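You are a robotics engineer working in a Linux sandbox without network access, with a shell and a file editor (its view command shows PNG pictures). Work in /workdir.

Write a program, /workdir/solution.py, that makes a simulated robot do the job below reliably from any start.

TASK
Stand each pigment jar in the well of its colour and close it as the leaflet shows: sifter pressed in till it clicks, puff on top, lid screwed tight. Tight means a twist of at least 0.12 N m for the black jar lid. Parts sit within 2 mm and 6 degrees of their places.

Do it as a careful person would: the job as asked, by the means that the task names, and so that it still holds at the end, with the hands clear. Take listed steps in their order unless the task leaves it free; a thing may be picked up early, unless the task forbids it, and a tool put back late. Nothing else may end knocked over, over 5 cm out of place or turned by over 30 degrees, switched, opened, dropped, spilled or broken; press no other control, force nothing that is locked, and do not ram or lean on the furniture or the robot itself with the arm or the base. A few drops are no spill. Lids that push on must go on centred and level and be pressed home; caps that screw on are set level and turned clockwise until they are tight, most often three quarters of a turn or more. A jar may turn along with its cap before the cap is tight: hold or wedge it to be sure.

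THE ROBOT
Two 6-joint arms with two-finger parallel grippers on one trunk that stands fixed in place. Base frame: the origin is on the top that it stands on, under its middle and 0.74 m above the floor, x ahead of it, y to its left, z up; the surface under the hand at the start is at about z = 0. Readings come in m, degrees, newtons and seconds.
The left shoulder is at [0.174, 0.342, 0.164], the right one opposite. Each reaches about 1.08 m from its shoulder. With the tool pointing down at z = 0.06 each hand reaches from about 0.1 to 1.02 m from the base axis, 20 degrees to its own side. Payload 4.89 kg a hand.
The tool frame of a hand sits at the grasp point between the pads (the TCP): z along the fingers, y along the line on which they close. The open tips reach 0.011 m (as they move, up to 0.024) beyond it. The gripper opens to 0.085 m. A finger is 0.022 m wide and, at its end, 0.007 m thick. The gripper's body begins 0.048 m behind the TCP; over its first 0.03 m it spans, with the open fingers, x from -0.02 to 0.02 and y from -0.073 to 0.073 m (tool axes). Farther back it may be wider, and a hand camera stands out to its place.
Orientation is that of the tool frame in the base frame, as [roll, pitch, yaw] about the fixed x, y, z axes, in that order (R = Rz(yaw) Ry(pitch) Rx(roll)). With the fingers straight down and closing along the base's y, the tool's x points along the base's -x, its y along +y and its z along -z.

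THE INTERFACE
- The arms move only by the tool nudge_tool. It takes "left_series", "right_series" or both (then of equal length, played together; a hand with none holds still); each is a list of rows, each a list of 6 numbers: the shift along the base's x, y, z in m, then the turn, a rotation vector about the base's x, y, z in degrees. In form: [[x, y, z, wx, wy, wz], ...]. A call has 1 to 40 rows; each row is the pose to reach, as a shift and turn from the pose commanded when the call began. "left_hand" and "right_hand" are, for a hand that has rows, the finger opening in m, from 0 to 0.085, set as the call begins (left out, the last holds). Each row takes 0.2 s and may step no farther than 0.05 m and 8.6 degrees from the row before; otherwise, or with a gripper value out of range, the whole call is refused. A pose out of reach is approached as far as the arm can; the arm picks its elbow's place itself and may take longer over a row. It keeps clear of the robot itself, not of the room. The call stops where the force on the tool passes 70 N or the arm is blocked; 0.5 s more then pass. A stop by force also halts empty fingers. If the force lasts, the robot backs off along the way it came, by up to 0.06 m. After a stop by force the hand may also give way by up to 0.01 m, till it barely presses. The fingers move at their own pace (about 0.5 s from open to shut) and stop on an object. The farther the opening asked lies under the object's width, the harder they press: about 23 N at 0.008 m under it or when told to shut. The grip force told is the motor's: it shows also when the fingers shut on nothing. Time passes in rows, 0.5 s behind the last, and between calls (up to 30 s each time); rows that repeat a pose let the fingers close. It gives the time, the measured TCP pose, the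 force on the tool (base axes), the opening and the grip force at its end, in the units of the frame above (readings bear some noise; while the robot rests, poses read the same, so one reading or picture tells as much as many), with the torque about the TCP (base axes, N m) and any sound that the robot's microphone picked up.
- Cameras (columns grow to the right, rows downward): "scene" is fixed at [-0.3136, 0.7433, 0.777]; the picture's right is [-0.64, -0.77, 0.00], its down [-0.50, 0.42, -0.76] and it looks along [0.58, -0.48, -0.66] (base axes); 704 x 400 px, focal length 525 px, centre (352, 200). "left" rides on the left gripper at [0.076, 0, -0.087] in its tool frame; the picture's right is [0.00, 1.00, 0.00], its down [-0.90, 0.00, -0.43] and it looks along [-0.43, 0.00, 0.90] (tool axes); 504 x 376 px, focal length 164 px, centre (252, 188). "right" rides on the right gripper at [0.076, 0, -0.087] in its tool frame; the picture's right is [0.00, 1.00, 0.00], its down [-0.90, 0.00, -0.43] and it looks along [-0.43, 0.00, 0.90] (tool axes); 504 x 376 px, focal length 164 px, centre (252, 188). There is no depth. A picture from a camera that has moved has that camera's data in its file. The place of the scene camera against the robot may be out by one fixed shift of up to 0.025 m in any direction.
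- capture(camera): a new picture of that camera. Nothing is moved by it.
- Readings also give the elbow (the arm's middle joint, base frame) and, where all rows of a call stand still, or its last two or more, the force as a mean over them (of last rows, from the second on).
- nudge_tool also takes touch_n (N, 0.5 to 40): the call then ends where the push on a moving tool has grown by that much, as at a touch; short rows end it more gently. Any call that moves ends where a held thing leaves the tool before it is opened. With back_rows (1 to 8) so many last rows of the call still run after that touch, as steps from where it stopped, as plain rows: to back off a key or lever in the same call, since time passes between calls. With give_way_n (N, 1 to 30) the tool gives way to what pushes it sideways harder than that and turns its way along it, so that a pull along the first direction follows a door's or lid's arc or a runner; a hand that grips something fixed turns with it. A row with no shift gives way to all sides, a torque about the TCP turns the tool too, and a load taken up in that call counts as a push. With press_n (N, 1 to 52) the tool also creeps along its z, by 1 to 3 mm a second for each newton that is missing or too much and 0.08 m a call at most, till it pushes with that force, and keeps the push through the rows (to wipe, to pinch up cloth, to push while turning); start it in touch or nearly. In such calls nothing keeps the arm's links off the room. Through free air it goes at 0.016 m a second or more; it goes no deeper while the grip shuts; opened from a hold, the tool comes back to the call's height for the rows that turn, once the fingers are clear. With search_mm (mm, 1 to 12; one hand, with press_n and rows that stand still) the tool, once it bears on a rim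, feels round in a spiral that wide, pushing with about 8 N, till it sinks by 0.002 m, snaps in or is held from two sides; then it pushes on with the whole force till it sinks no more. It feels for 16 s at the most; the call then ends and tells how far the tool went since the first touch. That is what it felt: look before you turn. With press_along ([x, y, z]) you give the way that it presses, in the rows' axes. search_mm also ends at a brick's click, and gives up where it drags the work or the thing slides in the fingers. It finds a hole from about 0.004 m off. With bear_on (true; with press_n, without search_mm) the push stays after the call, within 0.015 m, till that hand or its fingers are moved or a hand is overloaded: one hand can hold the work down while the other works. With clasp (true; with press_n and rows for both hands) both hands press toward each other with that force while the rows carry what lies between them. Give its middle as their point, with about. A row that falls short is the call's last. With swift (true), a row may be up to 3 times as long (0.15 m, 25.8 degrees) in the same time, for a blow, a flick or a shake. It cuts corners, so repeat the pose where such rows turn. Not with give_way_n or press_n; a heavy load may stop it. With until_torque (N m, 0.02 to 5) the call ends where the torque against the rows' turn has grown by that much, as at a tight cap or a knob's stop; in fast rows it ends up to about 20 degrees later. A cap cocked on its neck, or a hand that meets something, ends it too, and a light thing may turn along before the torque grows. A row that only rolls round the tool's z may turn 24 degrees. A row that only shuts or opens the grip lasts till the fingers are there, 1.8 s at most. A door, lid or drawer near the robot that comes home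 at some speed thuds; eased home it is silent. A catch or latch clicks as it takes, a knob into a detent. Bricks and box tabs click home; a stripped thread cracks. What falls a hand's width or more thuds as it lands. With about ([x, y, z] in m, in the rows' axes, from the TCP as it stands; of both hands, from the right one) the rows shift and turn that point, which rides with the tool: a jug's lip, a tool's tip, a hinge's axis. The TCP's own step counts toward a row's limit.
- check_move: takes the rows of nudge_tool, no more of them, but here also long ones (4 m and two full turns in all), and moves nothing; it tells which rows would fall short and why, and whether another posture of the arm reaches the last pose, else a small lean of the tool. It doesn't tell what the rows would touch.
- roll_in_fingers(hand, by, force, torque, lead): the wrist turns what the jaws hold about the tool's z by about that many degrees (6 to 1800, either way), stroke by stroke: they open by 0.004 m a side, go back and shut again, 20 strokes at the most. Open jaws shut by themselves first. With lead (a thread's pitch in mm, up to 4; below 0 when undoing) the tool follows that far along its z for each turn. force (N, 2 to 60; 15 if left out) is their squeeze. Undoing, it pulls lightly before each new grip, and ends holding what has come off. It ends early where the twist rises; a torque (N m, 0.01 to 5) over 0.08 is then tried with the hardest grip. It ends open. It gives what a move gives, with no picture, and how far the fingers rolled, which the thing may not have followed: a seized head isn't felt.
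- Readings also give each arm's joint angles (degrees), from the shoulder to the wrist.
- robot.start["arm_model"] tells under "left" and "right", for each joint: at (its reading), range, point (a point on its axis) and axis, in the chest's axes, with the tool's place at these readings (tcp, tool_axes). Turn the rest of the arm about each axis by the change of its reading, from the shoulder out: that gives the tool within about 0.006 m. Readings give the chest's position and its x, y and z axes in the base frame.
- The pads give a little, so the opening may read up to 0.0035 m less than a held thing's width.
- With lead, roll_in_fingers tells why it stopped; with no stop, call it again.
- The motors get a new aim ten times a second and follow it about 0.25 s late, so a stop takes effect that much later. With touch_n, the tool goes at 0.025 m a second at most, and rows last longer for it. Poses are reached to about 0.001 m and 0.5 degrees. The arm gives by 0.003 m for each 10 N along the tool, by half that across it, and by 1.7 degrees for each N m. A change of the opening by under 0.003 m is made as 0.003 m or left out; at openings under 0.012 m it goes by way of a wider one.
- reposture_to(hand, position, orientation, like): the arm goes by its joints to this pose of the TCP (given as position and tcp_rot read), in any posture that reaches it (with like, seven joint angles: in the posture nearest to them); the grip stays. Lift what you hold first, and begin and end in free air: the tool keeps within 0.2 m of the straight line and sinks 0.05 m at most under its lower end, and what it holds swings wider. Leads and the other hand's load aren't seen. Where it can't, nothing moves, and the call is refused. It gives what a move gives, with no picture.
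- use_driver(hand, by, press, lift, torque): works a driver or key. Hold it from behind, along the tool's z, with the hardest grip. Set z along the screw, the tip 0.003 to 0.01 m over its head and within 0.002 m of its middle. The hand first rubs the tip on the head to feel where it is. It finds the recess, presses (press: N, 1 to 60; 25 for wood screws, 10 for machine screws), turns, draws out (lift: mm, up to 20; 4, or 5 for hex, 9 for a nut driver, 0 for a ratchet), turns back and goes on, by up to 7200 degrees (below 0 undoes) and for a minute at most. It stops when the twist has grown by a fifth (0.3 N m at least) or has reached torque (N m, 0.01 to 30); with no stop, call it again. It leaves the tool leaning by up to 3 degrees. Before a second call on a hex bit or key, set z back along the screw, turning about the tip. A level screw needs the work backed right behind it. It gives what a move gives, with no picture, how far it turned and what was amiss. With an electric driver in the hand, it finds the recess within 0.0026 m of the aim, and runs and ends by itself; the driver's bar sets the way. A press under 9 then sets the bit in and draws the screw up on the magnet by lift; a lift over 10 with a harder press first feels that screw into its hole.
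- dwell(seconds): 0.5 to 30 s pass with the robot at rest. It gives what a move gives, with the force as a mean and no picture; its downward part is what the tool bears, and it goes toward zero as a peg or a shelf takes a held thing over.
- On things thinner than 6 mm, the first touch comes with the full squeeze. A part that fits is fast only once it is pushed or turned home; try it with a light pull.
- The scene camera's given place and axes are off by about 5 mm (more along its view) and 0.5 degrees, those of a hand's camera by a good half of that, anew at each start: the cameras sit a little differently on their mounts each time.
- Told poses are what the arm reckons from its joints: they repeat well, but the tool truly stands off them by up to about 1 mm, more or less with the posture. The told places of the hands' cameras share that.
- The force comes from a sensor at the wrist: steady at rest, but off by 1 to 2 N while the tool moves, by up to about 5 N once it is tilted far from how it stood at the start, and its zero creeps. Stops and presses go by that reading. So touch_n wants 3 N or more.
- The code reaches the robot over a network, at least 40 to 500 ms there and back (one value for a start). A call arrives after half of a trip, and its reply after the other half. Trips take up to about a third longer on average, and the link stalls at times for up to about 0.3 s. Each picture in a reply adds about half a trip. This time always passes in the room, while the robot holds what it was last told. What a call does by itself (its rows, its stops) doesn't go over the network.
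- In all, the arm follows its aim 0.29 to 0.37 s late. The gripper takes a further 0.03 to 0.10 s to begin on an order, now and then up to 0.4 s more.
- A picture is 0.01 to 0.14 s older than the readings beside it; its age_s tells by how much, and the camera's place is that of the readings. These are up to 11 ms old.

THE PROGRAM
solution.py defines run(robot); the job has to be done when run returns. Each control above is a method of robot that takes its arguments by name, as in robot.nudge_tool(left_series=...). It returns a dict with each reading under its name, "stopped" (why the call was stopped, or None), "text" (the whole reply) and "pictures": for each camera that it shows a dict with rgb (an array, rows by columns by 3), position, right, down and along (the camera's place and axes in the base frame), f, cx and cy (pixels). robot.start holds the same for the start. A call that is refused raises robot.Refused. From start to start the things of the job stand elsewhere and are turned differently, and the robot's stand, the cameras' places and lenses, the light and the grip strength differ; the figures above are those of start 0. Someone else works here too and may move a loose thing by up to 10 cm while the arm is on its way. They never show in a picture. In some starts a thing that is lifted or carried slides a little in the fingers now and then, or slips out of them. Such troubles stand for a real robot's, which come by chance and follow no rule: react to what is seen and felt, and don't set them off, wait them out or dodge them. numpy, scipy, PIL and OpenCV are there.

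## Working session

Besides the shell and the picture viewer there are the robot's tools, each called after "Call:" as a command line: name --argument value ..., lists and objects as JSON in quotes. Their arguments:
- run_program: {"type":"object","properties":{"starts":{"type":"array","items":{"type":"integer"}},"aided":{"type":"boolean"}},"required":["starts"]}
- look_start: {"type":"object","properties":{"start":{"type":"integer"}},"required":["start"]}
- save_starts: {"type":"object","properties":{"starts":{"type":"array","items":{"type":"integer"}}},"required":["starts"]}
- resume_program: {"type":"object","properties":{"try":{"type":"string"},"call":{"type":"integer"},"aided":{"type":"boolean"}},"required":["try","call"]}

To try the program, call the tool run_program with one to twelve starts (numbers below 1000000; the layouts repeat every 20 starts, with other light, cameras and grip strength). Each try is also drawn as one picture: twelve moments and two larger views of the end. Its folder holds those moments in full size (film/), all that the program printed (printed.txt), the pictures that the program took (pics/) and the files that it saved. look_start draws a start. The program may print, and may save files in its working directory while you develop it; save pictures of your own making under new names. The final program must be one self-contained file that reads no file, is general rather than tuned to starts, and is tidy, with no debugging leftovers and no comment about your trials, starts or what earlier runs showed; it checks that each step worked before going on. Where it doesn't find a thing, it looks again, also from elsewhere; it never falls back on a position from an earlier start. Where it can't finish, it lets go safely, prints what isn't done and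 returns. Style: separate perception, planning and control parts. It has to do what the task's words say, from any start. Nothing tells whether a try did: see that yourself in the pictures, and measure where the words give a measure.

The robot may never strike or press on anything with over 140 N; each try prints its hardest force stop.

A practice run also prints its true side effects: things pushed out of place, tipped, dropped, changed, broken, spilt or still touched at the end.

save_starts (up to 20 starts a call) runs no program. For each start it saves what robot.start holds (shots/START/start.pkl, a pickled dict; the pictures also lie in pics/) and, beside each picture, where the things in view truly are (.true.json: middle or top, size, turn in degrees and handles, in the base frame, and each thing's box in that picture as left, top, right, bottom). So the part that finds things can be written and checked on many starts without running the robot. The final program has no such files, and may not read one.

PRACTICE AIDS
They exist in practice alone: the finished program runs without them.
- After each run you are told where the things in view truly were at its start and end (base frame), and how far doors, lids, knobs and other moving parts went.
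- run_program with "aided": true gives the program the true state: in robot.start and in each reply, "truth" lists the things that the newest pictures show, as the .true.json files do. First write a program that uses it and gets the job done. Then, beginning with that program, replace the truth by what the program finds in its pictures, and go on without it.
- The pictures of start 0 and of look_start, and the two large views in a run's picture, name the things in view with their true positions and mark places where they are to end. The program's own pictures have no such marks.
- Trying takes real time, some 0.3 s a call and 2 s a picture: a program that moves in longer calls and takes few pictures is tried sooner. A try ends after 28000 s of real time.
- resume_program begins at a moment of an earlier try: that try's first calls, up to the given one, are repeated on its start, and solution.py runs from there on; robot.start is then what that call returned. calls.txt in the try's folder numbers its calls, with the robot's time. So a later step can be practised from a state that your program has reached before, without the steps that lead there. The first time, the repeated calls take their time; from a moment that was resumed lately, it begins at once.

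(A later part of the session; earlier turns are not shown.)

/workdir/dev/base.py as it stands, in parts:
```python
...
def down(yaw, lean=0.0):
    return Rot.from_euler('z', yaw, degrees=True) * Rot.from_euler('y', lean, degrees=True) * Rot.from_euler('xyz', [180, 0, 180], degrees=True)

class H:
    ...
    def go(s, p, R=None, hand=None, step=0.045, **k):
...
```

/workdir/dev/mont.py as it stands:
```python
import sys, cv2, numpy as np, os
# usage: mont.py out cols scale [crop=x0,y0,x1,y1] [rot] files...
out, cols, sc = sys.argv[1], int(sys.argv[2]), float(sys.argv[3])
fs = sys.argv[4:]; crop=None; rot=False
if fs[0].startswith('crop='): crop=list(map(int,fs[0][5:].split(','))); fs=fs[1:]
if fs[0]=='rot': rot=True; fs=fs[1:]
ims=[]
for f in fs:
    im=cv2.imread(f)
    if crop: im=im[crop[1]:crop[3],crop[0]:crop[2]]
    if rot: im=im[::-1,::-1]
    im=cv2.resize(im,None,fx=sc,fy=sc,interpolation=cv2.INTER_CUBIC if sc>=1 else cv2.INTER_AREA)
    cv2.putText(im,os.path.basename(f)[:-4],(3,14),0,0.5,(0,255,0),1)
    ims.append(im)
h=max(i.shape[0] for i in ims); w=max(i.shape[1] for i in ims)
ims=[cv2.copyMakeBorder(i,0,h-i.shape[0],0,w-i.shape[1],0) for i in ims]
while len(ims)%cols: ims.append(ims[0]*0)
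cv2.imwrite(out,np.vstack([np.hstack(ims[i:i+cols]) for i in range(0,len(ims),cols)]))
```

View /workdir/pics/a.png

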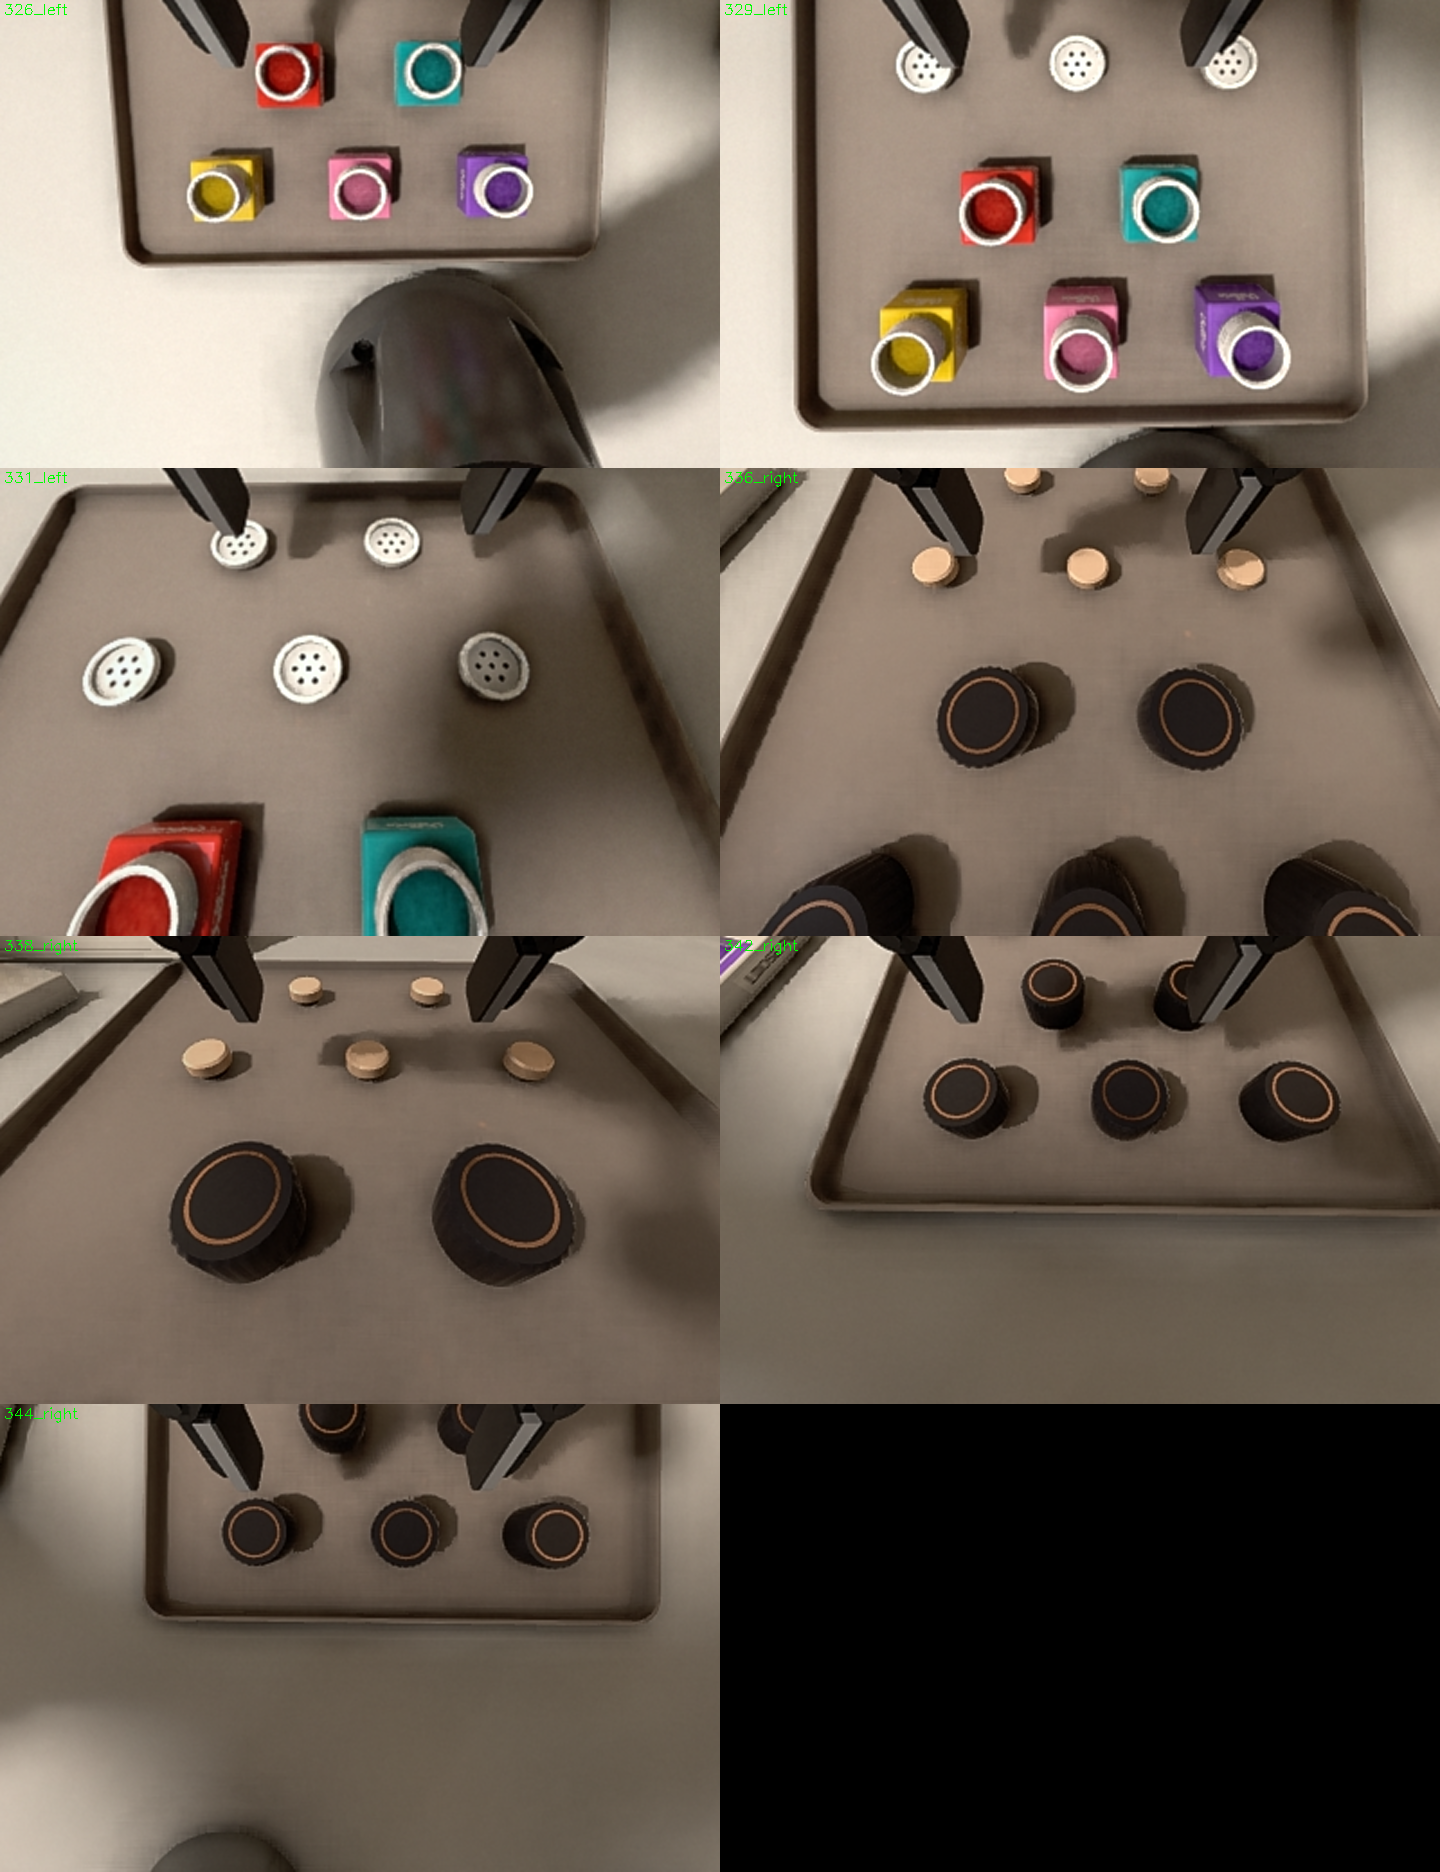

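```bash
cd /workdir; cat > dev/util.py <<'E'
import json, cv2, numpy as np
def load(path):
    d = json.load(open(path[:-4] + '.json'))
    for k in ('position','right','down','along'): d[k] = np.array(d[k], float)
    d['rgb'] = cv2.imread(path)[:, :, ::-1].copy()
    return d
def proj(c, P):
    q = np.asarray(P) - c['position']; z = q @ c['along']
    return np.stack([c['cx'] + c['f'] * (q @ c['right']) / z, c['cy'] + c['f'] * (q @ c['down']) / z], -1)
def rect(c, ctr, yaw, size, z, res):
    u = np.arange(-size[0]/2, size[0]/2, res); v = np.arange(size[1]/2, -size[1]/2, -res)
    U, V = np.meshgrid(u, v); a = np.radians(yaw)
    P = np.stack([ctr[0] + U*np.cos(a) - V*np.sin(a), ctr[1] + U*np.sin(a) + V*np.cos(a), U*0 + z], -1)
    m = proj(c, P).astype(np.float32) - 0.5
    return cv2.remap(c['rgb'], m[..., 0], m[..., 1], cv2.INTER_CUBIC)
E
python3 - <<'E'
import sys; sys.path.insert(0,'dev')
from util import *
c=load('runs/003_start0/pics/013_left.png')
im=rect(c,(0.346,0.17),-15,(0.22,0.15),0.019,0.00015)
for x in np.arange(-0.1,0.101,0.01):
    X=int((x+0.11)/0.00015); cv2.line(im,(X,0),(X,25),(0,255,0),1); cv2.putText(im,'%d'%round(x*1000),(X-12,40),0,0.45,(0,0,255),1)
for y in np.arange(-0.07,0.071,0.01):
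    Y=int((0.075-y)/0.00015); cv2.line(im,(0,Y),(25,Y),(0,255,0),1); cv2.putText(im,'%d'%round(y*1000),(28,Y+4),0,0.45,(0,0,255),1)
cv2.imwrite('pics/a.png',im[:,:,::-1])
E
cat dev/base.py > solution.py; cat >> solution.py <<'E'

def run(robot):
    L = H(robot, 'left'); R = H(robot, 'right')
    cap = lambda c='left': robot.capture(camera=c)
    def grip(h, w):
        o = robot.nudge_tool(**{h.side+'_series': [[0]*6]*3, h.side+'_hand': w})
        print('  grip', w, o[h.side+'_width'], o[h.side+'_grip_force'], o[h.side+'_ft_force'], o['stopped'])
    def touch(h, name, z):
        p0 = h.p.copy()
        o = h.go([*h.p[:2], z], step=0.002, touch_n=3)
        print('TOUCH', name, o[h.side+'_position'], o[h.side+'_ft_force'])
        h.go(p0)
    L.go([0.42, 0.31, 0.25], down(0))
    L.go([0.40, 0.30, 0.04], down(0), hand=0.0)
    for w in (0.0, 0.014, 0.02, 0.027, 0.034, 0.045, 0.06):
        grip(L, w); touch(L, 'table w=%g' % w, 0.0)
    grip(L, 0)
    L.go([0.40, 0.30, 0.08]); L.go([0.382, 0.485, 0.08]); L.go([0.382, 0.485, 0.05]); cap()
    touch(L, 'sifter', 0.01)
    grip(L, 0.04); 
    for z in (0.034, 0.031, 0.029, 0.027):
        L.go([0.382, 0.485, z]); grip(L, 0.018); cap(); grip(L, 0.04)
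    L.go([0.382, 0.485, 0.09]); L.go([0.314, 0.523, 0.09], hand=0); L.go([0.314, 0.523, 0.07]);
    touch(L, 'jar', 0.03)
    grip(L, 0.05)
    for z in (0.05, 0.046, 0.043, 0.041, 0.039, 0.037, 0.035, 0.03):
        L.go([0.314, 0.523, z]); grip(L, 0.02); grip(L, 0.05)
    cap()
    L.go([0.314, 0.523, 0.15]); L.go([0.4, 0.5, 0.2])
    R.go([0.40, -0.25, 0.2], down(0, 0))
    R.go([0.384, -0.114, 0.06], hand=0); touch(R, 'puff', 0.02); grip(R, 0.035)
    R.go([0.384, -0.114, 0.031]); cap('right')
    for w in (0.022, 0.019, 0.016, 0.013): grip(R, w); cap('right')
    grip(R, 0.035)
    R.go([0.384, -0.114, 0.08]); R.go([0.254, -0.109, 0.08], hand=0); R.go([0.254, -0.109, 0.06]); touch(R, 'lid', 0.03); grip(R, 0.05)
    R.go([0.254, -0.109, 0.033]); grip(R, 0.025); cap('right'); grip(R, 0.05)
    R.go([0.254, -0.109, 0.1]); R.go([0.263, 0.167, 0.1], hand=0);  R.go([0.263, 0.167, 0.06]); cap('right')
    R.go([0.263, 0.135, 0.055]); touch(R, 'block', 0.02); cap('right')
    R.go([0.263, 0.195, 0.055]); touch(R, 'well', 0.01); cap('right')
    R.go([0.263, 0.195, 0.15]); cap('right')
E
```

```text
(no output)
```

View /workdir/pics/a.png

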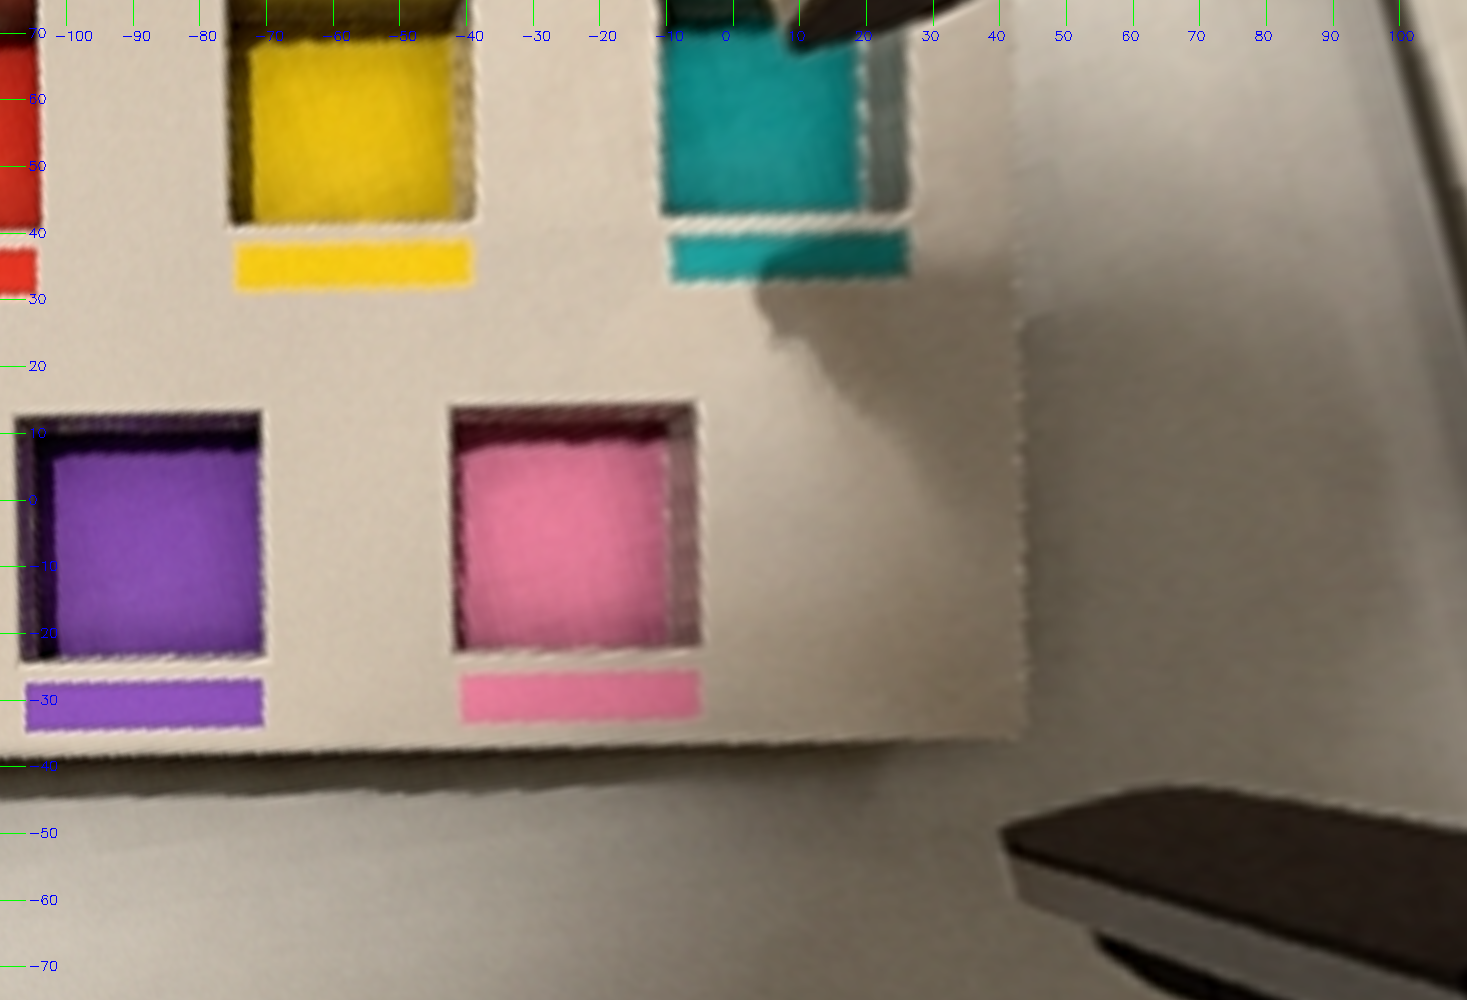

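Call:
run_program --starts '[5]'

```text
start 5: the program ran to its end; ended at 162 s after 120 calls; force stops 0; side effects: none; picture: runs/005_start5/film.png
truly, at the start (base frame, m): jar block middle [0.263, 0.167, 0.01], turned -1.0 degrees; red pigment jar middle [0.314, 0.523, 0.018], turned -91.0 degrees; sponge puff middle [0.387, -0.039, 0.012], turned -92.0 degrees; yellow pigment jar middle [0.253, 0.561, 0.018], turned -91.0 degrees; sponge puff middle [0.384, -0.114, 0.012], turned -92.0 degrees; teal pigment jar middle [0.313, 0.448, 0.018], turned -91.0 degrees; sponge puff middle [0.381, -0.189, 0.012], turned -92.0 degrees; purple pigment jar middle [0.251, 0.411, 0.018], turned -91.0 degrees; sponge puff middle [0.447, -0.079, 0.012], turned -92.0 degrees; pink pigment jar middle [0.252, 0.486, 0.018], turned -91.0 degrees; sponge puff middle [0.444, -0.154, 0.012], turned -92.0 degrees; white sifter middle [0.383, 0.56, 0.009], turned -91.0 degrees; black jar lid middle [0.257, -0.034, 0.015], turned -92.0 degrees; white sifter middle [0.382, 0.485, 0.009], turned -91.0 degrees; black jar lid middle [0.254, -0.109, 0.015], turned -92.0 degrees; white sifter middle [0.381, 0.41, 0.009], turned -91.0 degrees
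truly, at the end (base frame, m): jar block middle [0.263, 0.167, 0.01], turned -1.0 degrees; red pigment jar middle [0.314, 0.523, 0.018], turned -90.0 degrees; sponge puff middle [0.387, -0.039, 0.012], turned -92.0 degrees; yellow pigment jar middle [0.253, 0.561, 0.018], turned -91.0 degrees; sponge puff middle [0.384, -0.114, 0.012], turned -93.0 degrees; teal pigment jar middle [0.313, 0.448, 0.018], turned -91.0 degrees; sponge puff middle [0.381, -0.189, 0.012], turned -92.0 degrees; purple pigment jar middle [0.251, 0.411, 0.018], turned -91.0 degrees; sponge puff middle [0.447, -0.079, 0.012], turned -92.0 degrees; pink pigment jar middle [0.252, 0.486, 0.018], turned -91.0 degrees; sponge puff middle [0.444, -0.154, 0.012], turned -92.0 degrees; white sifter middle [0.383, 0.56, 0.009], turned -91.0 degrees; black jar lid middle [0.257, -0.034, 0.015], turned -92.0 degrees; white sifter middle [0.382, 0.485, 0.009], turned -91.0 degrees; black jar lid middle [0.254, -0.109, 0.015], turned -92.0 degrees; white sifter middle [0.381, 0.41, 0.009], turned -91.0 degrees
]
right go [ 0.254 -0.109  0.06 ] -> [0.2536, -0.1093, 0.0598] [-179.8, -0.1, -180.0] F [0.1, -0.7, 0.2] w 0.0 [36.7, -3.6, 0.0, 140.4, 136.7, 90.1, 36.7] None t 140.1
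  grip 0.05 0.0504 0.0 [0.4, -0.5, 0.0] None
right go [ 0.254 -0.109  0.033] -> [0.2537, -0.109, 0.0335] [-179.8, -0.1, -180.0] F [0.2, -0.3, 0.0] w 0.0504 [36.7, 0.8, 0.0, 142.2, 142.8, 90.1, 36.7] None t 142.8
  grip 0.025 0.034 34.3 [0.3, -0.3, 0.0] None
  grip 0.05 0.0499 0.0 [0.3, -0.4, 0.1] None
right go [ 0.254 -0.109  0.1  ] -> [0.2537, -0.1091, 0.0998] [-179.9, 0.0, -180.0] F [0.2, 0.2, 0.2] w 0.0499 [36.7, -9.1, 0.0, 137.1, 127.9, 90.1, 36.7] None t 147.2
right go [0.263 0.167 0.1  ] -> [0.2626, 0.1668, 0.1002] [-179.6, 0.0, 180.0] F [0.1, -0.4, 0.7] w 0.0 [58.6, 24.4, 0.0, 97.7, 121.8, 90.2, 58.5] None t 149.4
right go [0.263 0.167 0.06 ] -> [0.2626, 0.1668, 0.0603] [-179.8, -0.1, 180.0] F [0.3, -0.4, 0.3] w 0.0 [58.5, 27.5, 0.0, 100.0, 127.2, 90.1, 58.5] None t 150.4
right go [0.263 0.135 0.055] -> [0.2629, 0.1346, 0.0551] [-180.0, 0.0, 180.0] F [0.1, -0.3, 0.1] w 0.0 [56.8, 24.5, 0.0, 105.8, 130.3, 90.0, 56.8] None t 151.7
right go [0.263 0.135 0.02 ] -> [0.2629, 0.1351, 0.0432] [-179.8, 0.0, -180.0] F [0.0, -0.5, 1.2] w 0.0 [56.9, 25.7, 0.0, 106.2, 131.7, 90.1, 56.8] stopped in row 9 (right hand): the force on the tool changed by as much as was asked; the commanded pose now lies on the row's line, as far along as the tool got t 154.0
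TOUCH block [0.2629, 0.1351, 0.0432] [0.0, -0.5, 1.2]
right go [0.263 0.135 0.055] -> [0.2626, 0.1347, 0.0551] [-179.8, 0.0, -180.0] F [0.1, -0.4, -0.1] w 0.0 [56.8, 24.6, 0.0, 105.7, 130.1, 90.1, 56.8] None t 155.0
right go [0.263 0.195 0.055] -> [0.2622, 0.1946, 0.055] [-179.7, 0.0, -180.0] F [0.2, -0.3, 0.2] w 0.0 [59.9, 30.8, 0.0, 95.3, 125.8, 90.1, 59.8] None t 156.3
right go [0.263 0.195 0.01 ] -> [0.263, 0.1948, 0.0341] [-179.8, 0.0, -180.0] F [0.2, -0.1, 1.3] w 0.0 [59.8, 32.6, 0.0, 96.2, 128.6, 90.1, 59.8] stopped in row 13 (right hand): the force on the tool changed by as much as was asked; the commanded pose now lies on the row's line, as far along as the tool got t 159.5
TOUCH well [0.263, 0.1948, 0.0341] [0.2, -0.1, 1.3]
right go [0.263 0.195 0.055] -> [0.2631, 0.1948, 0.055] [-179.8, 0.0, -180.0] F [0.2, -0.2, 0.2] w 0.0 [59.8, 30.8, 0.0, 95.4, 126.1, 90.1, 59.8] None t 160.5
right go [0.263 0.195 0.15 ] -> [0.2628, 0.1944, 0.1498] [-179.9, 0.0, -180.0] F [0.5, -0.2, -0.3] w 0.0 [59.8, 24.4, 0.0, 89.6, 113.8, 90.1, 59.8] None t 162.0
```

```bash
cd /workdir; grep -E "TOUCH|grip|^left go \[0.3(82|14)" runs/005_start5/printed.txt | cut -c1-75; P=runs/005_start5/pics; ls $P | grep png | tr '\n' ' '; python3 dev/mont.py pics/a.png 4 2.2 crop=172,110,332,290 rot $(ls $P/*.png | grep -v '000_' | head -12)
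```

```text
  grip 0.0 0.0 28.3 [0.1, 0.7, 0.6] None
TOUCH table w=0 [0.3998, 0.2999, 0.0235] [0.1, 0.3, 0.9]
  grip 0.014 0.0139 0.1 [-0.2, 0.6, -0.2] None
TOUCH table w=0.014 [0.3999, 0.2998, 0.0242] [0.5, 0.5, 1.1]
  grip 0.02 0.0199 0.0 [-0.3, 0.0, 0.2] None
TOUCH table w=0.02 [0.4004, 0.3003, 0.024] [-0.3, 0.1, 0.7]
  grip 0.027 0.0268 0.1 [-0.5, 0.4, 0.0] None
TOUCH table w=0.027 [0.3999, 0.2999, 0.0234] [-0.2, 0.6, 1.2]
  grip 0.034 0.034 0.0 [-0.7, 0.1, -0.1] None
TOUCH table w=0.034 [0.3996, 0.3001, 0.0229] [-0.3, -0.3, 1.3]
  grip 0.045 0.0449 0.1 [0.1, 0.6, 0.3] None
TOUCH table w=0.045 [0.3999, 0.3001, 0.0217] [0.0, 0.6, 1.4]
  grip 0.06 0.06 0.1 [-0.4, 0.0, 0.1] None
TOUCH table w=0.06 [0.4006, 0.2995, 0.0187] [-0.2, -0.4, 1.2]
  grip 0 0.0 28.1 [0.1, 0.4, -0.1] None
left go [0.382 0.485 0.08 ] -> [0.382, 0.4853, 0.0799] [-179.7, 0.0, -179.9
left go [0.382 0.485 0.05 ] -> [0.3822, 0.4854, 0.0502] [-179.9, -0.1, -179
left go [0.382 0.485 0.01 ] -> [0.3823, 0.4851, 0.0366] [-179.9, 0.0, -179.
TOUCH sifter [0.3823, 0.4851, 0.0366] [0.1, 0.3, 1.2]
left go [0.382 0.485 0.05 ] -> [0.382, 0.4851, 0.0504] [-180.0, 0.0, -179.9
  grip 0.04 0.04 0.0 [0.0, 0.6, -0.4] None
left go [0.382 0.485 0.034] -> [0.3812, 0.4847, 0.034] [-179.9, -0.1, -179.
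  grip 0.018 0.0268 27.2 [-0.1, 0.5, 1.1] None
  grip 0.04 0.0404 0.0 [0.0, 0.8, 0.6] None
left go [0.382 0.485 0.031] -> [0.3815, 0.4849, 0.0308] [-179.9, 0.0, -179.
  grip 0.018 0.0268 28.2 [0.0, 0.5, 0.6] None
  grip 0.04 0.0408 0.1 [-0.2, 0.5, 0.8] None
left go [0.382 0.485 0.029] -> [0.3817, 0.4847, 0.0289] [-179.9, 0.0, -179.
  grip 0.018 0.0268 28.0 [0.6, 0.3, 1.2] None
  grip 0.04 0.0404 0.1 [0.3, 0.0, 0.7] None
left go [0.382 0.485 0.027] -> [0.3814, 0.4846, 0.027] [-179.9, 0.0, -179.9
  grip 0.018 0.0268 27.4 [-0.3, 0.3, 3.5] None
  grip 0.04 0.0404 0.0 [0.0, -0.2, 0.2] None
left go [0.382 0.485 0.09 ] -> [0.3818, 0.4848, 0.0896] [-180.0, 0.1, -179.
left go [0.314 0.523 0.09 ] -> [0.314, 0.5227, 0.09] [-179.8, 0.2, -179.9] 
left go [0.314 0.523 0.07 ] -> [0.3135, 0.5227, 0.0698] [-179.9, 0.0, -179.
left go [0.314 0.523 0.03 ] -> [0.3139, 0.5231, 0.0552] [-180.0, 0.0, -179.
TOUCH jar [0.3139, 0.5231, 0.0552] [-0.1, 0.6, 0.9]
left go [0.314 0.523 0.07 ] -> [0.3137, 0.5228, 0.0698] [-180.0, 0.0, -179.
  grip 0.05 0.0504 0.0 [-0.2, 0.3, 0.0] None
left go [0.314 0.523 0.05 ] -> [0.3136, 0.5228, 0.0501] [-179.9, 0.0, -179.
  grip 0.02 0.0268 21.9 [0.1, 0.7, 0.5] None
  grip 0.05 0.0499 0.1 [-0.1, 0.9, 0.3] None
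left go [0.314 0.523 0.046] -> [0.3138, 0.5228, 0.0461] [-179.9, 0.0, -179.
  grip 0.02 0.0268 20.9 [-0.4, 0.1, 0.1] None
  grip 0.05 0.0499 0.0 [-0.2, 0.3, 0.1] None
left go [0.314 0.523 0.043] -> [0.3139, 0.5229, 0.043] [-179.9, 0.0, -179.9
  grip 0.02 0.0268 20.6 [-1.0, -0.5, 6.3] None
  grip 0.05 0.0499 0.1 [-0.3, 0.3, 0.2] None
left go [0.314 0.523 0.041] -> [0.3141, 0.5232, 0.0413] [-180.0, 0.0, -179.
  grip 0.02 0.034 34.7 [-0.3, 0.2, 1.4] None
  grip 0.05 0.0499 0.1 [-0.2, 0.2, 0.5] None
left go [0.314 0.523 0.039] -> [0.314, 0.5231, 0.0396] [-180.0, 0.0, -179.9
  grip 0.02 0.034 34.7 [0.0, -0.1, 1.1] None
  grip 0.05 0.0499 0.1 [-0.4, 0.2, 0.3] None
left go [0.314 0.523 0.037] -> [0.3141, 0.523, 0.0374] [-180.0, 0.0, -179.9
  grip 0.02 0.034 35.1 [-0.1, 0.3, 1.0] None
  grip 0.05 0.0499 0.0 [-0.1, 0.0, 0.5] None
left go [0.314 0.523 0.035] -> [0.314, 0.523, 0.0348] [-180.0, 0.0, -179.9]
  grip 0.02 0.034 34.8 [-0.1, 0.2, 1.1] None
  grip 0.05 0.0499 0.2 [0.0, 0.0, 0.8] None
left go [0.314 0.523 0.03 ] -> [0.3135, 0.5226, 0.0298] [-180.0, 0.1, -179.
  grip 0.02 0.034 34.3 [0.1, 0.5, 0.8] None
  grip 0.05 0.0496 0.1 [0.0, 0.4, 0.4] None
left go [0.314 0.523 0.15 ] -> [0.3132, 0.5228, 0.1499] [179.9, 0.2, -179.9
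TOUCH puff [0.384, -0.1143, 0.04] [-0.2, -0.5, 1.1]
  grip 0.035 0.0348 0.2 [0.2, 0.2, 0.3] None
  grip 0.022 0.0221 0.0 [0.1, 0.1, 0.3] None
  grip 0.019 0.0196 0.9 [0.0, 0.3, 0.4] None
  grip 0.016 0.0184 7.8 [-0.1, 0.2, 0.4] None
  grip 0.013 0.0175 14.2 [0.1, 0.2, 0.4] None
  grip 0.035 0.0348 0.0 [0.2, 0.3, 0.6] None
TOUCH lid [0.2542, -0.1088, 0.0495] [-0.1, -0.3, 1.0]
  grip 0.05 0.0504 0.0 [0.4, -0.5, 0.0] None
  grip 0.025 0.034 34.3 [0.3, -0.3, 0.0] None
  grip 0.05 0.0499 0.0 [0.3, -0.4, 0.1] None
TOUCH block [0.2629, 0.1351, 0.0432] [0.0, -0.5, 1.2]
TOUCH well [0.263, 0.1948, 0.0341] [0.2, -0.1, 1.3]
000_left.png 000_right.png 000_scene.png 036_left.png 043_left.png 048_left.png 053_left.png 057_left.png 097_left.png 108_right.png 110_right.png 113_right.png 115_right.png 117_right.png 129_right.png 134_right.png 139_right.png 143_right.png 145_right.png 
```

View /workdir/pics/a.png

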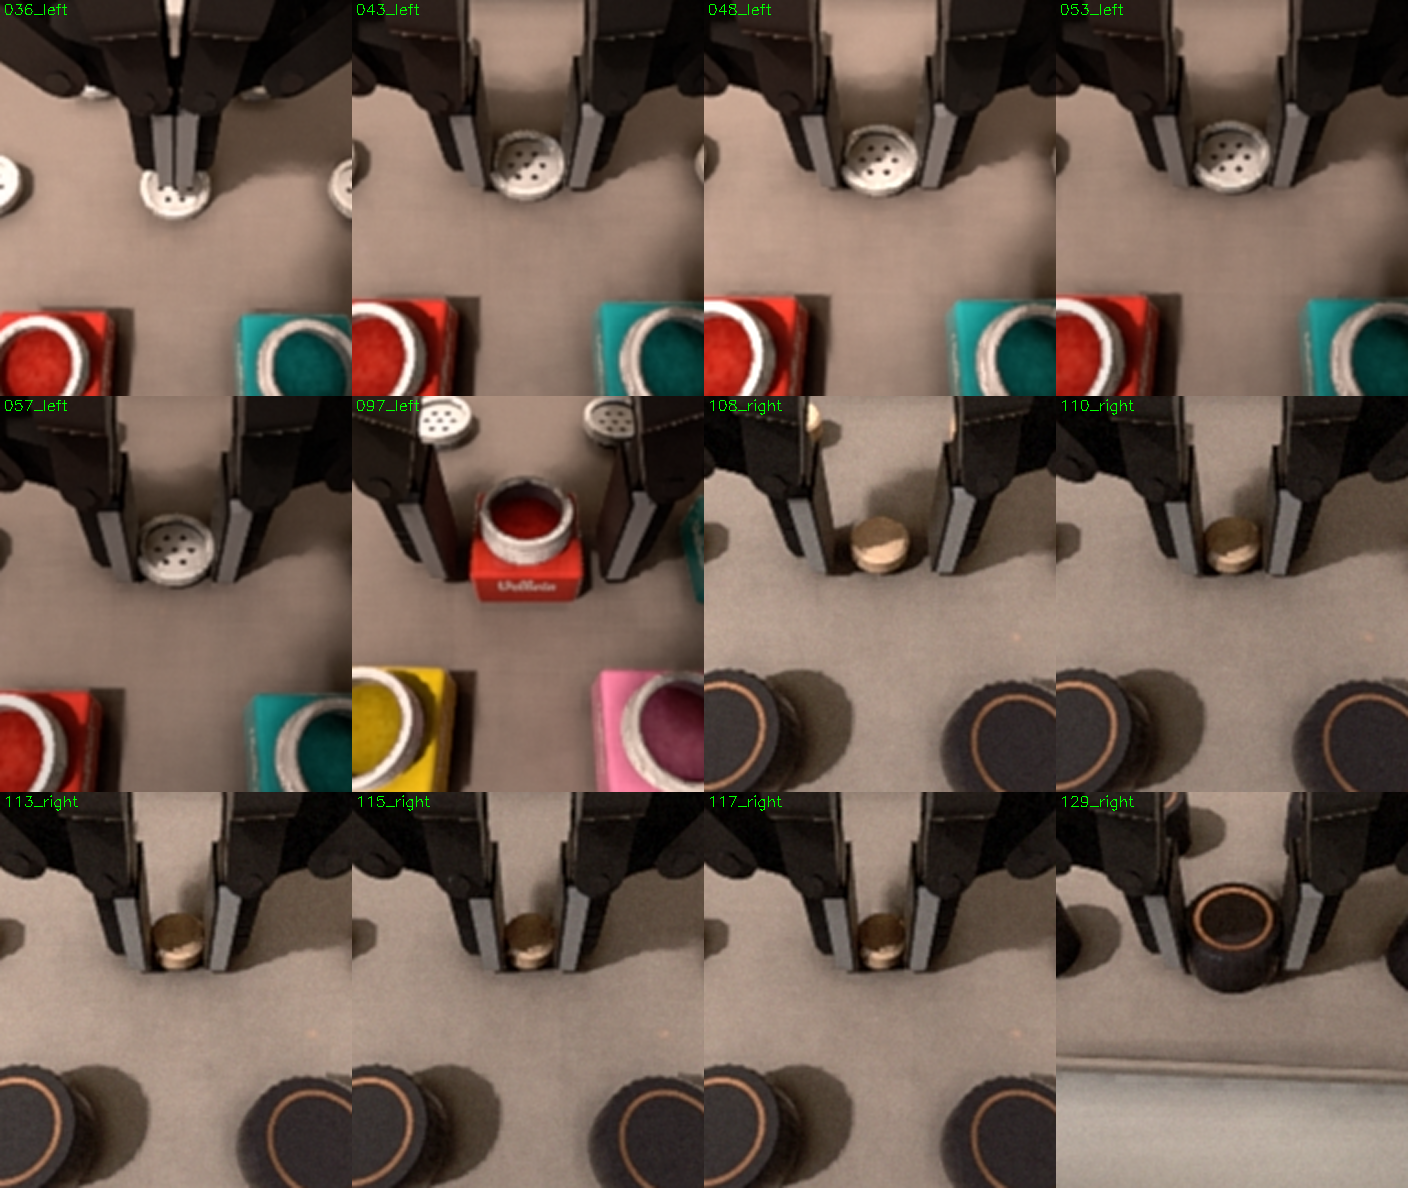

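```bash
cd /workdir; python3 - <<'E'
import sys,pickle; sys.path.insert(0,'dev')
from util import *
from scipy.optimize import least_squares
a=load('runs/003_start0/pics/006_left.png'); b=load('runs/003_start0/pics/008_left.png')
def ray(c,uv):
    d=c['along']+c['right']*(uv[0]-c['cx'])/c['f']+c['down']*(uv[1]-c['cy'])/c['f']; return d/np.linalg.norm(d)
def un(x,y): return (504-x/1.5,376-y/1.5)
pa=[(228,401),(629,400),(238,116),(622,116)]; pb=[(841-756,401),(1241-756,400),(843-756,116),(1240-756,116)]
C=[]
for p,q in zip(pa,pb):
    A=np.zeros((3,3));B=np.zeros(3)
    for c,u in((a,un(*p)),(b,un(*q))):
        d=ray(c,u);M=np.eye(3)-np.outer(d,d);A+=M;B+=M@c['position']
    C.append(np.linalg.solve(A,B))
print(np.round(C,3))
C=np.array(C); o=C[0]; ex=(C[1]-C[0]); ey=((C[2]+C[3])-(C[0]+C[1]))/2
# template from scene 5 / hand pics
U,V=np.meshgrid(np.linspace(0,1,600),np.linspace(1,0,420))
P=o+U[...,None]*ex+V[...,None]*ey
m=proj(a,P).astype(np.float32)-.5; t1=cv2.remap(a['rgb'],m[...,0],m[...,1],cv2.INTER_CUBIC)
m=proj(b,P).astype(np.float32)-.5; t2=cv2.remap(b['rgb'],m[...,0],m[...,1],cv2.INTER_CUBIC)
T=cv2.cvtColor(np.maximum(t1,t2),cv2.COLOR_RGB2GRAY).astype(np.float32)
T=cv2.resize(T,(100,70),interpolation=cv2.INTER_AREA)
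hp=lambda g:(lambda h:np.clip(h/ (h.std()+1e-6),-2,2))(cv2.GaussianBlur(g,(0,0),1.2)-cv2.GaussianBlur(g,(0,0),5))
Th=hp(np.log(T+20))
U,V=np.meshgrid(np.linspace(0,1,100),np.linspace(1,0,70)); mid=(C[0]+C[1])/2
L=(U[...,None]-.5)*ex+V[...,None]*ey
import json
for s in range(20):
    c=pickle.load(open(f'shots/{s}/start.pkl','rb'))['pictures']['scene']; g=np.log(cv2.cvtColor(c['rgb'],cv2.COLOR_RGB2GRAY).astype(np.float32)+20)
    best=(-9,)
    for yaw in (-20,-10,0,10,20):
      ca,sa=np.cos(np.radians(yaw)),np.sin(np.radians(yaw)); R=np.array([[ca,-sa,0],[sa,ca,0],[0,0,1]]); Q=L@R.T
      for x in np.arange(0.40,0.62,0.01):
        for y in np.arange(0.04,0.3,0.01):
            m=proj(c,Q+[x,y,mid[2]]).astype(np.float32)-.5
            sc=(hp(cv2.remap(g,m[...,0],m[...,1],cv2.INTER_LINEAR,borderMode=cv2.BORDER_REPLICATE))*Th).mean()
            if sc>best[0]: best=(sc,x,y,yaw)
    print(s,np.round(best,2))
E
```

```text
[[0.471 0.428 0.011]
 [0.47  0.008 0.014]
 [0.601 0.409 0.271]
 [0.628 0.004 0.273]]
0 [0.46 0.49 0.22 0.  ]
1 [0.46 0.51 0.17 0.  ]
2 [0.52 0.53 0.12 0.  ]
3 [0.51 0.54 0.19 0.  ]
4 [0.53 0.52 0.16 0.  ]
5 [0.42 0.52 0.19 0.  ]
6 [0.44 0.52 0.18 0.  ]
7 [0.43 0.54 0.23 0.  ]
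8 [0.43 0.5  0.17 0.  ]
9 [0.54 0.56 0.19 0.  ]
10 [0.55 0.54 0.18 0.  ]
11 [0.49 0.55 0.18 0.  ]
12 [0.38 0.52 0.18 0.  ]
13 [0.47 0.53 0.14 0.  ]
14 [0.46 0.46 0.08 0.  ]
15 [0.49 0.54 0.16 0.  ]
16 [0.45 0.53 0.16 0.  ]
17 [0.48 0.53 0.22 0.  ]
18 [0.39 0.51 0.17 0.  ]
19 [ 0.19  0.49  0.13 10.  ]
```

```bash
cd /workdir; cat >> dev/base.py <<'E'

def tcp_for(xy, z_edge, yaw, lean, tip):
    R = down(yaw, lean); l = np.radians(lean); h = np.array([np.cos(np.radians(yaw)), np.sin(np.radians(yaw)), 0])
    off = 0.011 * np.sin(l)
    tipc = np.array([xy[0], xy[1], z_edge + off * np.tan(l)]) - off * h
    return tipc - tip * R.as_matrix()[:, 2], R
def extra(o):
    return [l for l in o['text'].split('\n') if not l.startswith(('left', 'right', 'chest', 't:'))]
def grip(h, w):
    o = h.r.nudge_tool(**{h.side+'_series': [[0]*6], h.side+'_hand': w})
    print('  grip', w, o[h.side+'_width'], o[h.side+'_grip_force'], o[h.side+'_ft_force'], extra(o))
def say(h, tag, o):
    print(tag, o[h.side+'_position'], 'F', o[h.side+'_ft_force'], 'T', o[h.side+'_torque'], 'w', o[h.side+'_width'], [e[:110] for e in extra(o)])
E
sed -i "s/^        print(s.side, 'go'.*/        if o['stopped']: print('   stopped:', o['stopped'][:70])/" dev/base.py
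cat dev/base.py > solution.py; cat >> solution.py <<'E'

def run(robot):
    L = H(robot, 'left'); R = H(robot, 'right')
    cap = lambda c='left': robot.capture(camera=c)
    def truth(c):
        o = cap(c)
        print('   truth', [(t['name'][:12], t['centre'], t['yaw'], t['tilt'], t['foot_top_z']) for t in o['truth'] if np.hypot(t['centre'][0]-W[0], t['centre'][1]-W[1]) < 0.02 or 'block' in t['name']])
    U = np.array([0, 0, 1.])
    a = np.radians(-1); B = np.array([0.263, 0.167]); M = np.array([[np.cos(a), -np.sin(a)], [np.sin(a), np.cos(a)]])
    W = B + M @ [-0.064, 0.032]
    L.go([0.40, 0.33, 0.25], down(0))
    p, Q = tcp_for((0.314, 0.523), 0.013, -1, 20, 0.0229)
    L.go(p + 0.05 * U, Q, hand=0.05); cap(); L.go(p); grip(L, 0.02); cap(); L.go(p + 0.05 * U); cap()
    p, Q = tcp_for(W, 0.0192, -91, 20, 0.0229)
    L.go(p + 0.045 * U, Q); cap(); L.go(p + 0.014 * U); cap()
    say(L, 'jar touch', L.go(p - 0.003 * U, step=0.002, touch_n=4)); cap(); grip(L, 0.045); L.go(p + 0.05 * U); truth('left')
    p, Q = tcp_for((0.382, 0.485), 0.009, 0, 15, 0.0234)
    L.go(p + 0.06 * U, Q, hand=0.04); cap(); L.go(p); grip(L, 0.018); cap(); L.go(p + 0.07 * U); cap()
    p, Q = tcp_for(W, 0.038, -60, 15, 0.0234)
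    print('sifter tcp with finger edge at rim height', p)
    L.go(p + 0.045 * U, Q); cap(); L.go(p + 0.010 * U); cap()
    say(L, 'sifter touch', L.go(p - 0.004 * U, step=0.001, touch_n=3)); cap(); grip(L, 0.038); cap(); L.go(p + 0.05 * U); truth('left')
    L.go([0.38, 0.5, 0.2], down(0))
    R.go([0.40, -0.2, 0.2], down(0)); R.go([*W, 0.12], hand=0.0); cap('right'); R.go([*W, 0.074])
    say(R, 'press touch', R.go([*W, 0.055], step=0.001, touch_n=3))
    for i in range(9):
        say(R, 'press', R.go(R.p - 0.001 * U))
    R.go([*W, 0.12], hand=0.035); truth('right')
    p, Q = tcp_for((0.384, -0.114), 0.0095, 0, 0, 0.0238)
    R.go(p + 0.07 * U, Q); R.go(p); grip(R, 0.017); R.go(p + 0.07 * U); cap('right')
    R.go([*W, 0.11]); cap('right'); R.go([*W, 0.075]); cap('right')
    say(R, 'puff touch', R.go([*W, 0.055], step=0.001, touch_n=3)); cap('right'); grip(R, 0.03); R.go([*W, 0.11], hand=0.05); truth('right')
    p, Q = tcp_for((0.254, -0.109), 0.0135, 0, 0, 0.0229)
    R.go(p + 0.08 * U, Q); R.go(p); grip(R, 0.02); R.go(p + 0.08 * U); cap('right')
    R.go([*W, 0.12]); cap('right'); R.go([*W, 0.085]); cap('right')
    say(R, 'lid touch', R.go([*W, 0.05], step=0.001, touch_n=4)); truth('right')
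E
```

```text
(no output)
```

Call:
run_program --starts '[5]' --aided true

```text
start 5: the program ran to its end; ended at 87 s after 76 calls; force stops 1, the hardest at 70 N; side effects: pj red is still touched; pj lid1 is still touched; picture: runs/006_start5/film.png
truly, at the start (base frame, m): jar block middle [0.263, 0.167, 0.01], turned -1.0 degrees; red pigment jar middle [0.314, 0.523, 0.018], turned -91.0 degrees; sponge puff middle [0.387, -0.039, 0.012], turned -92.0 degrees; yellow pigment jar middle [0.253, 0.561, 0.018], turned -91.0 degrees; sponge puff middle [0.384, -0.114, 0.012], turned -92.0 degrees; teal pigment jar middle [0.313, 0.448, 0.018], turned -91.0 degrees; sponge puff middle [0.381, -0.189, 0.012], turned -92.0 degrees; purple pigment jar middle [0.251, 0.411, 0.018], turned -91.0 degrees; sponge puff middle [0.447, -0.079, 0.012], turned -92.0 degrees; pink pigment jar middle [0.252, 0.486, 0.018], turned -91.0 degrees; sponge puff middle [0.444, -0.154, 0.012], turned -92.0 degrees; white sifter middle [0.383, 0.56, 0.009], turned -91.0 degrees; black jar lid middle [0.257, -0.034, 0.015], turned -92.0 degrees; white sifter middle [0.382, 0.485, 0.009], turned -91.0 degrees; black jar lid middle [0.254, -0.109, 0.015], turned -92.0 degrees; white sifter middle [0.381, 0.41, 0.009], turned -91.0 degrees
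truly, at the end (base frame, m): jar block middle [0.261, 0.172, 0.01], turned -3.0 degrees; red pigment jar middle [0.202, 0.207, 0.024], turned 177.0 degrees; sponge puff middle [0.385, -0.055, 0.012], turned -92.0 degrees; yellow pigment jar middle [0.253, 0.561, 0.018], turned -91.0 degrees; teal pigment jar middle [0.313, 0.448, 0.018], turned -91.0 degrees; purple pigment jar middle [0.251, 0.411, 0.018], turned -91.0 degrees; pink pigment jar middle [0.252, 0.486, 0.018], turned -91.0 degrees; sponge puff middle [0.444, -0.169, 0.012], turned -91.0 degrees; white sifter middle [0.383, 0.56, 0.009], turned -91.0 degrees; black jar lid middle [0.256, -0.052, 0.015], turned -91.0 degrees; white sifter middle [0.458, 0.487, 0.009], turned -90.0 degrees; black jar lid middle [0.193, 0.174, 0.049], turned -91.0 degrees; white sifter middle [0.381, 0.41, 0.009], turned -91.0 degrees; white sifter middle [0.444, 0.522, 0.009], turned -91.0 degrees; black jar lid middle [0.316, -0.092, 0.015], turned -92.0 degrees; white sifter middle [0.443, 0.447, 0.009], turned -91.0 degrees
opped in row 11 (left hand): the force on the tool changed by as much as was asked; the commanded pose now l']
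  grip 0.038 0.0379 0.0 [-0.1, 0.4, 0.2] []
   truth [('jar block', [0.263, 0.167, 0.01], -1.0, 0, [0.0, 0.019]), ('red pigment ', [0.201, 0.199, 0.024], 180.0, 0, [0.01, 0.038])]
press touch [0.212, 0.1753, 0.06] F [0.4, 0.3, 0.2] T [-0.05, 0.05, 0.01] w 0.0 []
press [0.2119, 0.1753, 0.0589] F [0.1, 0.2, 0.0] T [-0.02, 0.0, 0.01] w 0.0 []
press [0.212, 0.1752, 0.058] F [-0.3, -0.4, 0.1] T [0.05, -0.04, 0.02] w 0.0 []
press [0.2121, 0.1753, 0.0567] F [-0.2, 0.1, 0.1] T [-0.01, -0.02, 0.01] w 0.0 []
press [0.2119, 0.1753, 0.0558] F [-0.1, -0.5, 0.5] T [0.06, 0.0, 0.02] w 0.0 []
press [0.212, 0.1753, 0.0547] F [-0.4, -0.7, 0.4] T [0.09, -0.04, 0.02] w 0.0 []
press [0.2119, 0.1753, 0.0537] F [-0.3, -0.8, 0.0] T [0.1, -0.04, 0.01] w 0.0 []
press [0.2117, 0.1751, 0.0525] F [-0.2, -0.6, 0.6] T [0.05, -0.02, 0.02] w 0.0 []
press [0.2118, 0.1752, 0.0519] F [0.2, -1.7, 1.6] T [0.09, 0.03, 0.03] w 0.0 []
press [0.2119, 0.175, 0.051] F [-0.2, -0.2, 0.5] T [-0.02, -0.03, 0.02] w 0.0 []
   stopped: stopped in row 2 (left hand): the arm was blocked (arm near the other 
   truth [('jar block', [0.261, 0.172, 0.01], -3.0, 0, [0.0, 0.019]), ('red pigment ', [0.201, 0.207, 0.024], 177.0, 0, [0.01, 0.038])]
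  grip 0.017 0.0192 5.8 [-0.6, -1.1, 6.1] ['stops so far: 1']
   stopped: stopped in row 9 (right hand): the force on the tool changed by as muc
puff touch [0.2094, 0.1826, 0.0627] F [0.2, 0.1, 0.6] T [-0.02, 0.03, 0.01] w 0.0187 ['stops so far: 1', 'stopped in row 9 (right hand): the force on the tool changed by as much as was asked; the commanded pose now l']
  grip 0.03 0.03 0.1 [0.0, 0.0, 0.1] ['stops so far: 1']
   truth [('jar block', [0.261, 0.172, 0.01], -3.0, 0, [0.0, 0.019]), ('red pigment ', [0.202, 0.207, 0.024], 177.0, 0, [0.01, 0.038])]
   stopped: stopped in row 2 (right hand): the force on the tool passed its limit 
  grip 0.02 0.0336 34.5 [0.9, -0.3, 8.8] ['stops so far: 2, the hardest at 70 N']
   stopped: stopped in row 27 (right hand): the force on the tool changed by as mu
lid touch [0.2041, 0.1747, 0.062] F [-0.3, 0.2, 1.2] T [-0.02, -0.03, 0.02] w 0.0336 ['stops so far: 2, the hardest at 70 N', 'stopped in row 27 (right hand): the force on the tool changed by as much as was asked; the commanded pose now ']
   truth [('jar block', [0.261, 0.172, 0.01], -3.0, 0, [0.0, 0.019]), ('red pigment ', [0.202, 0.207, 0.024], 177.0, 0, [0.01, 0.038])]
```

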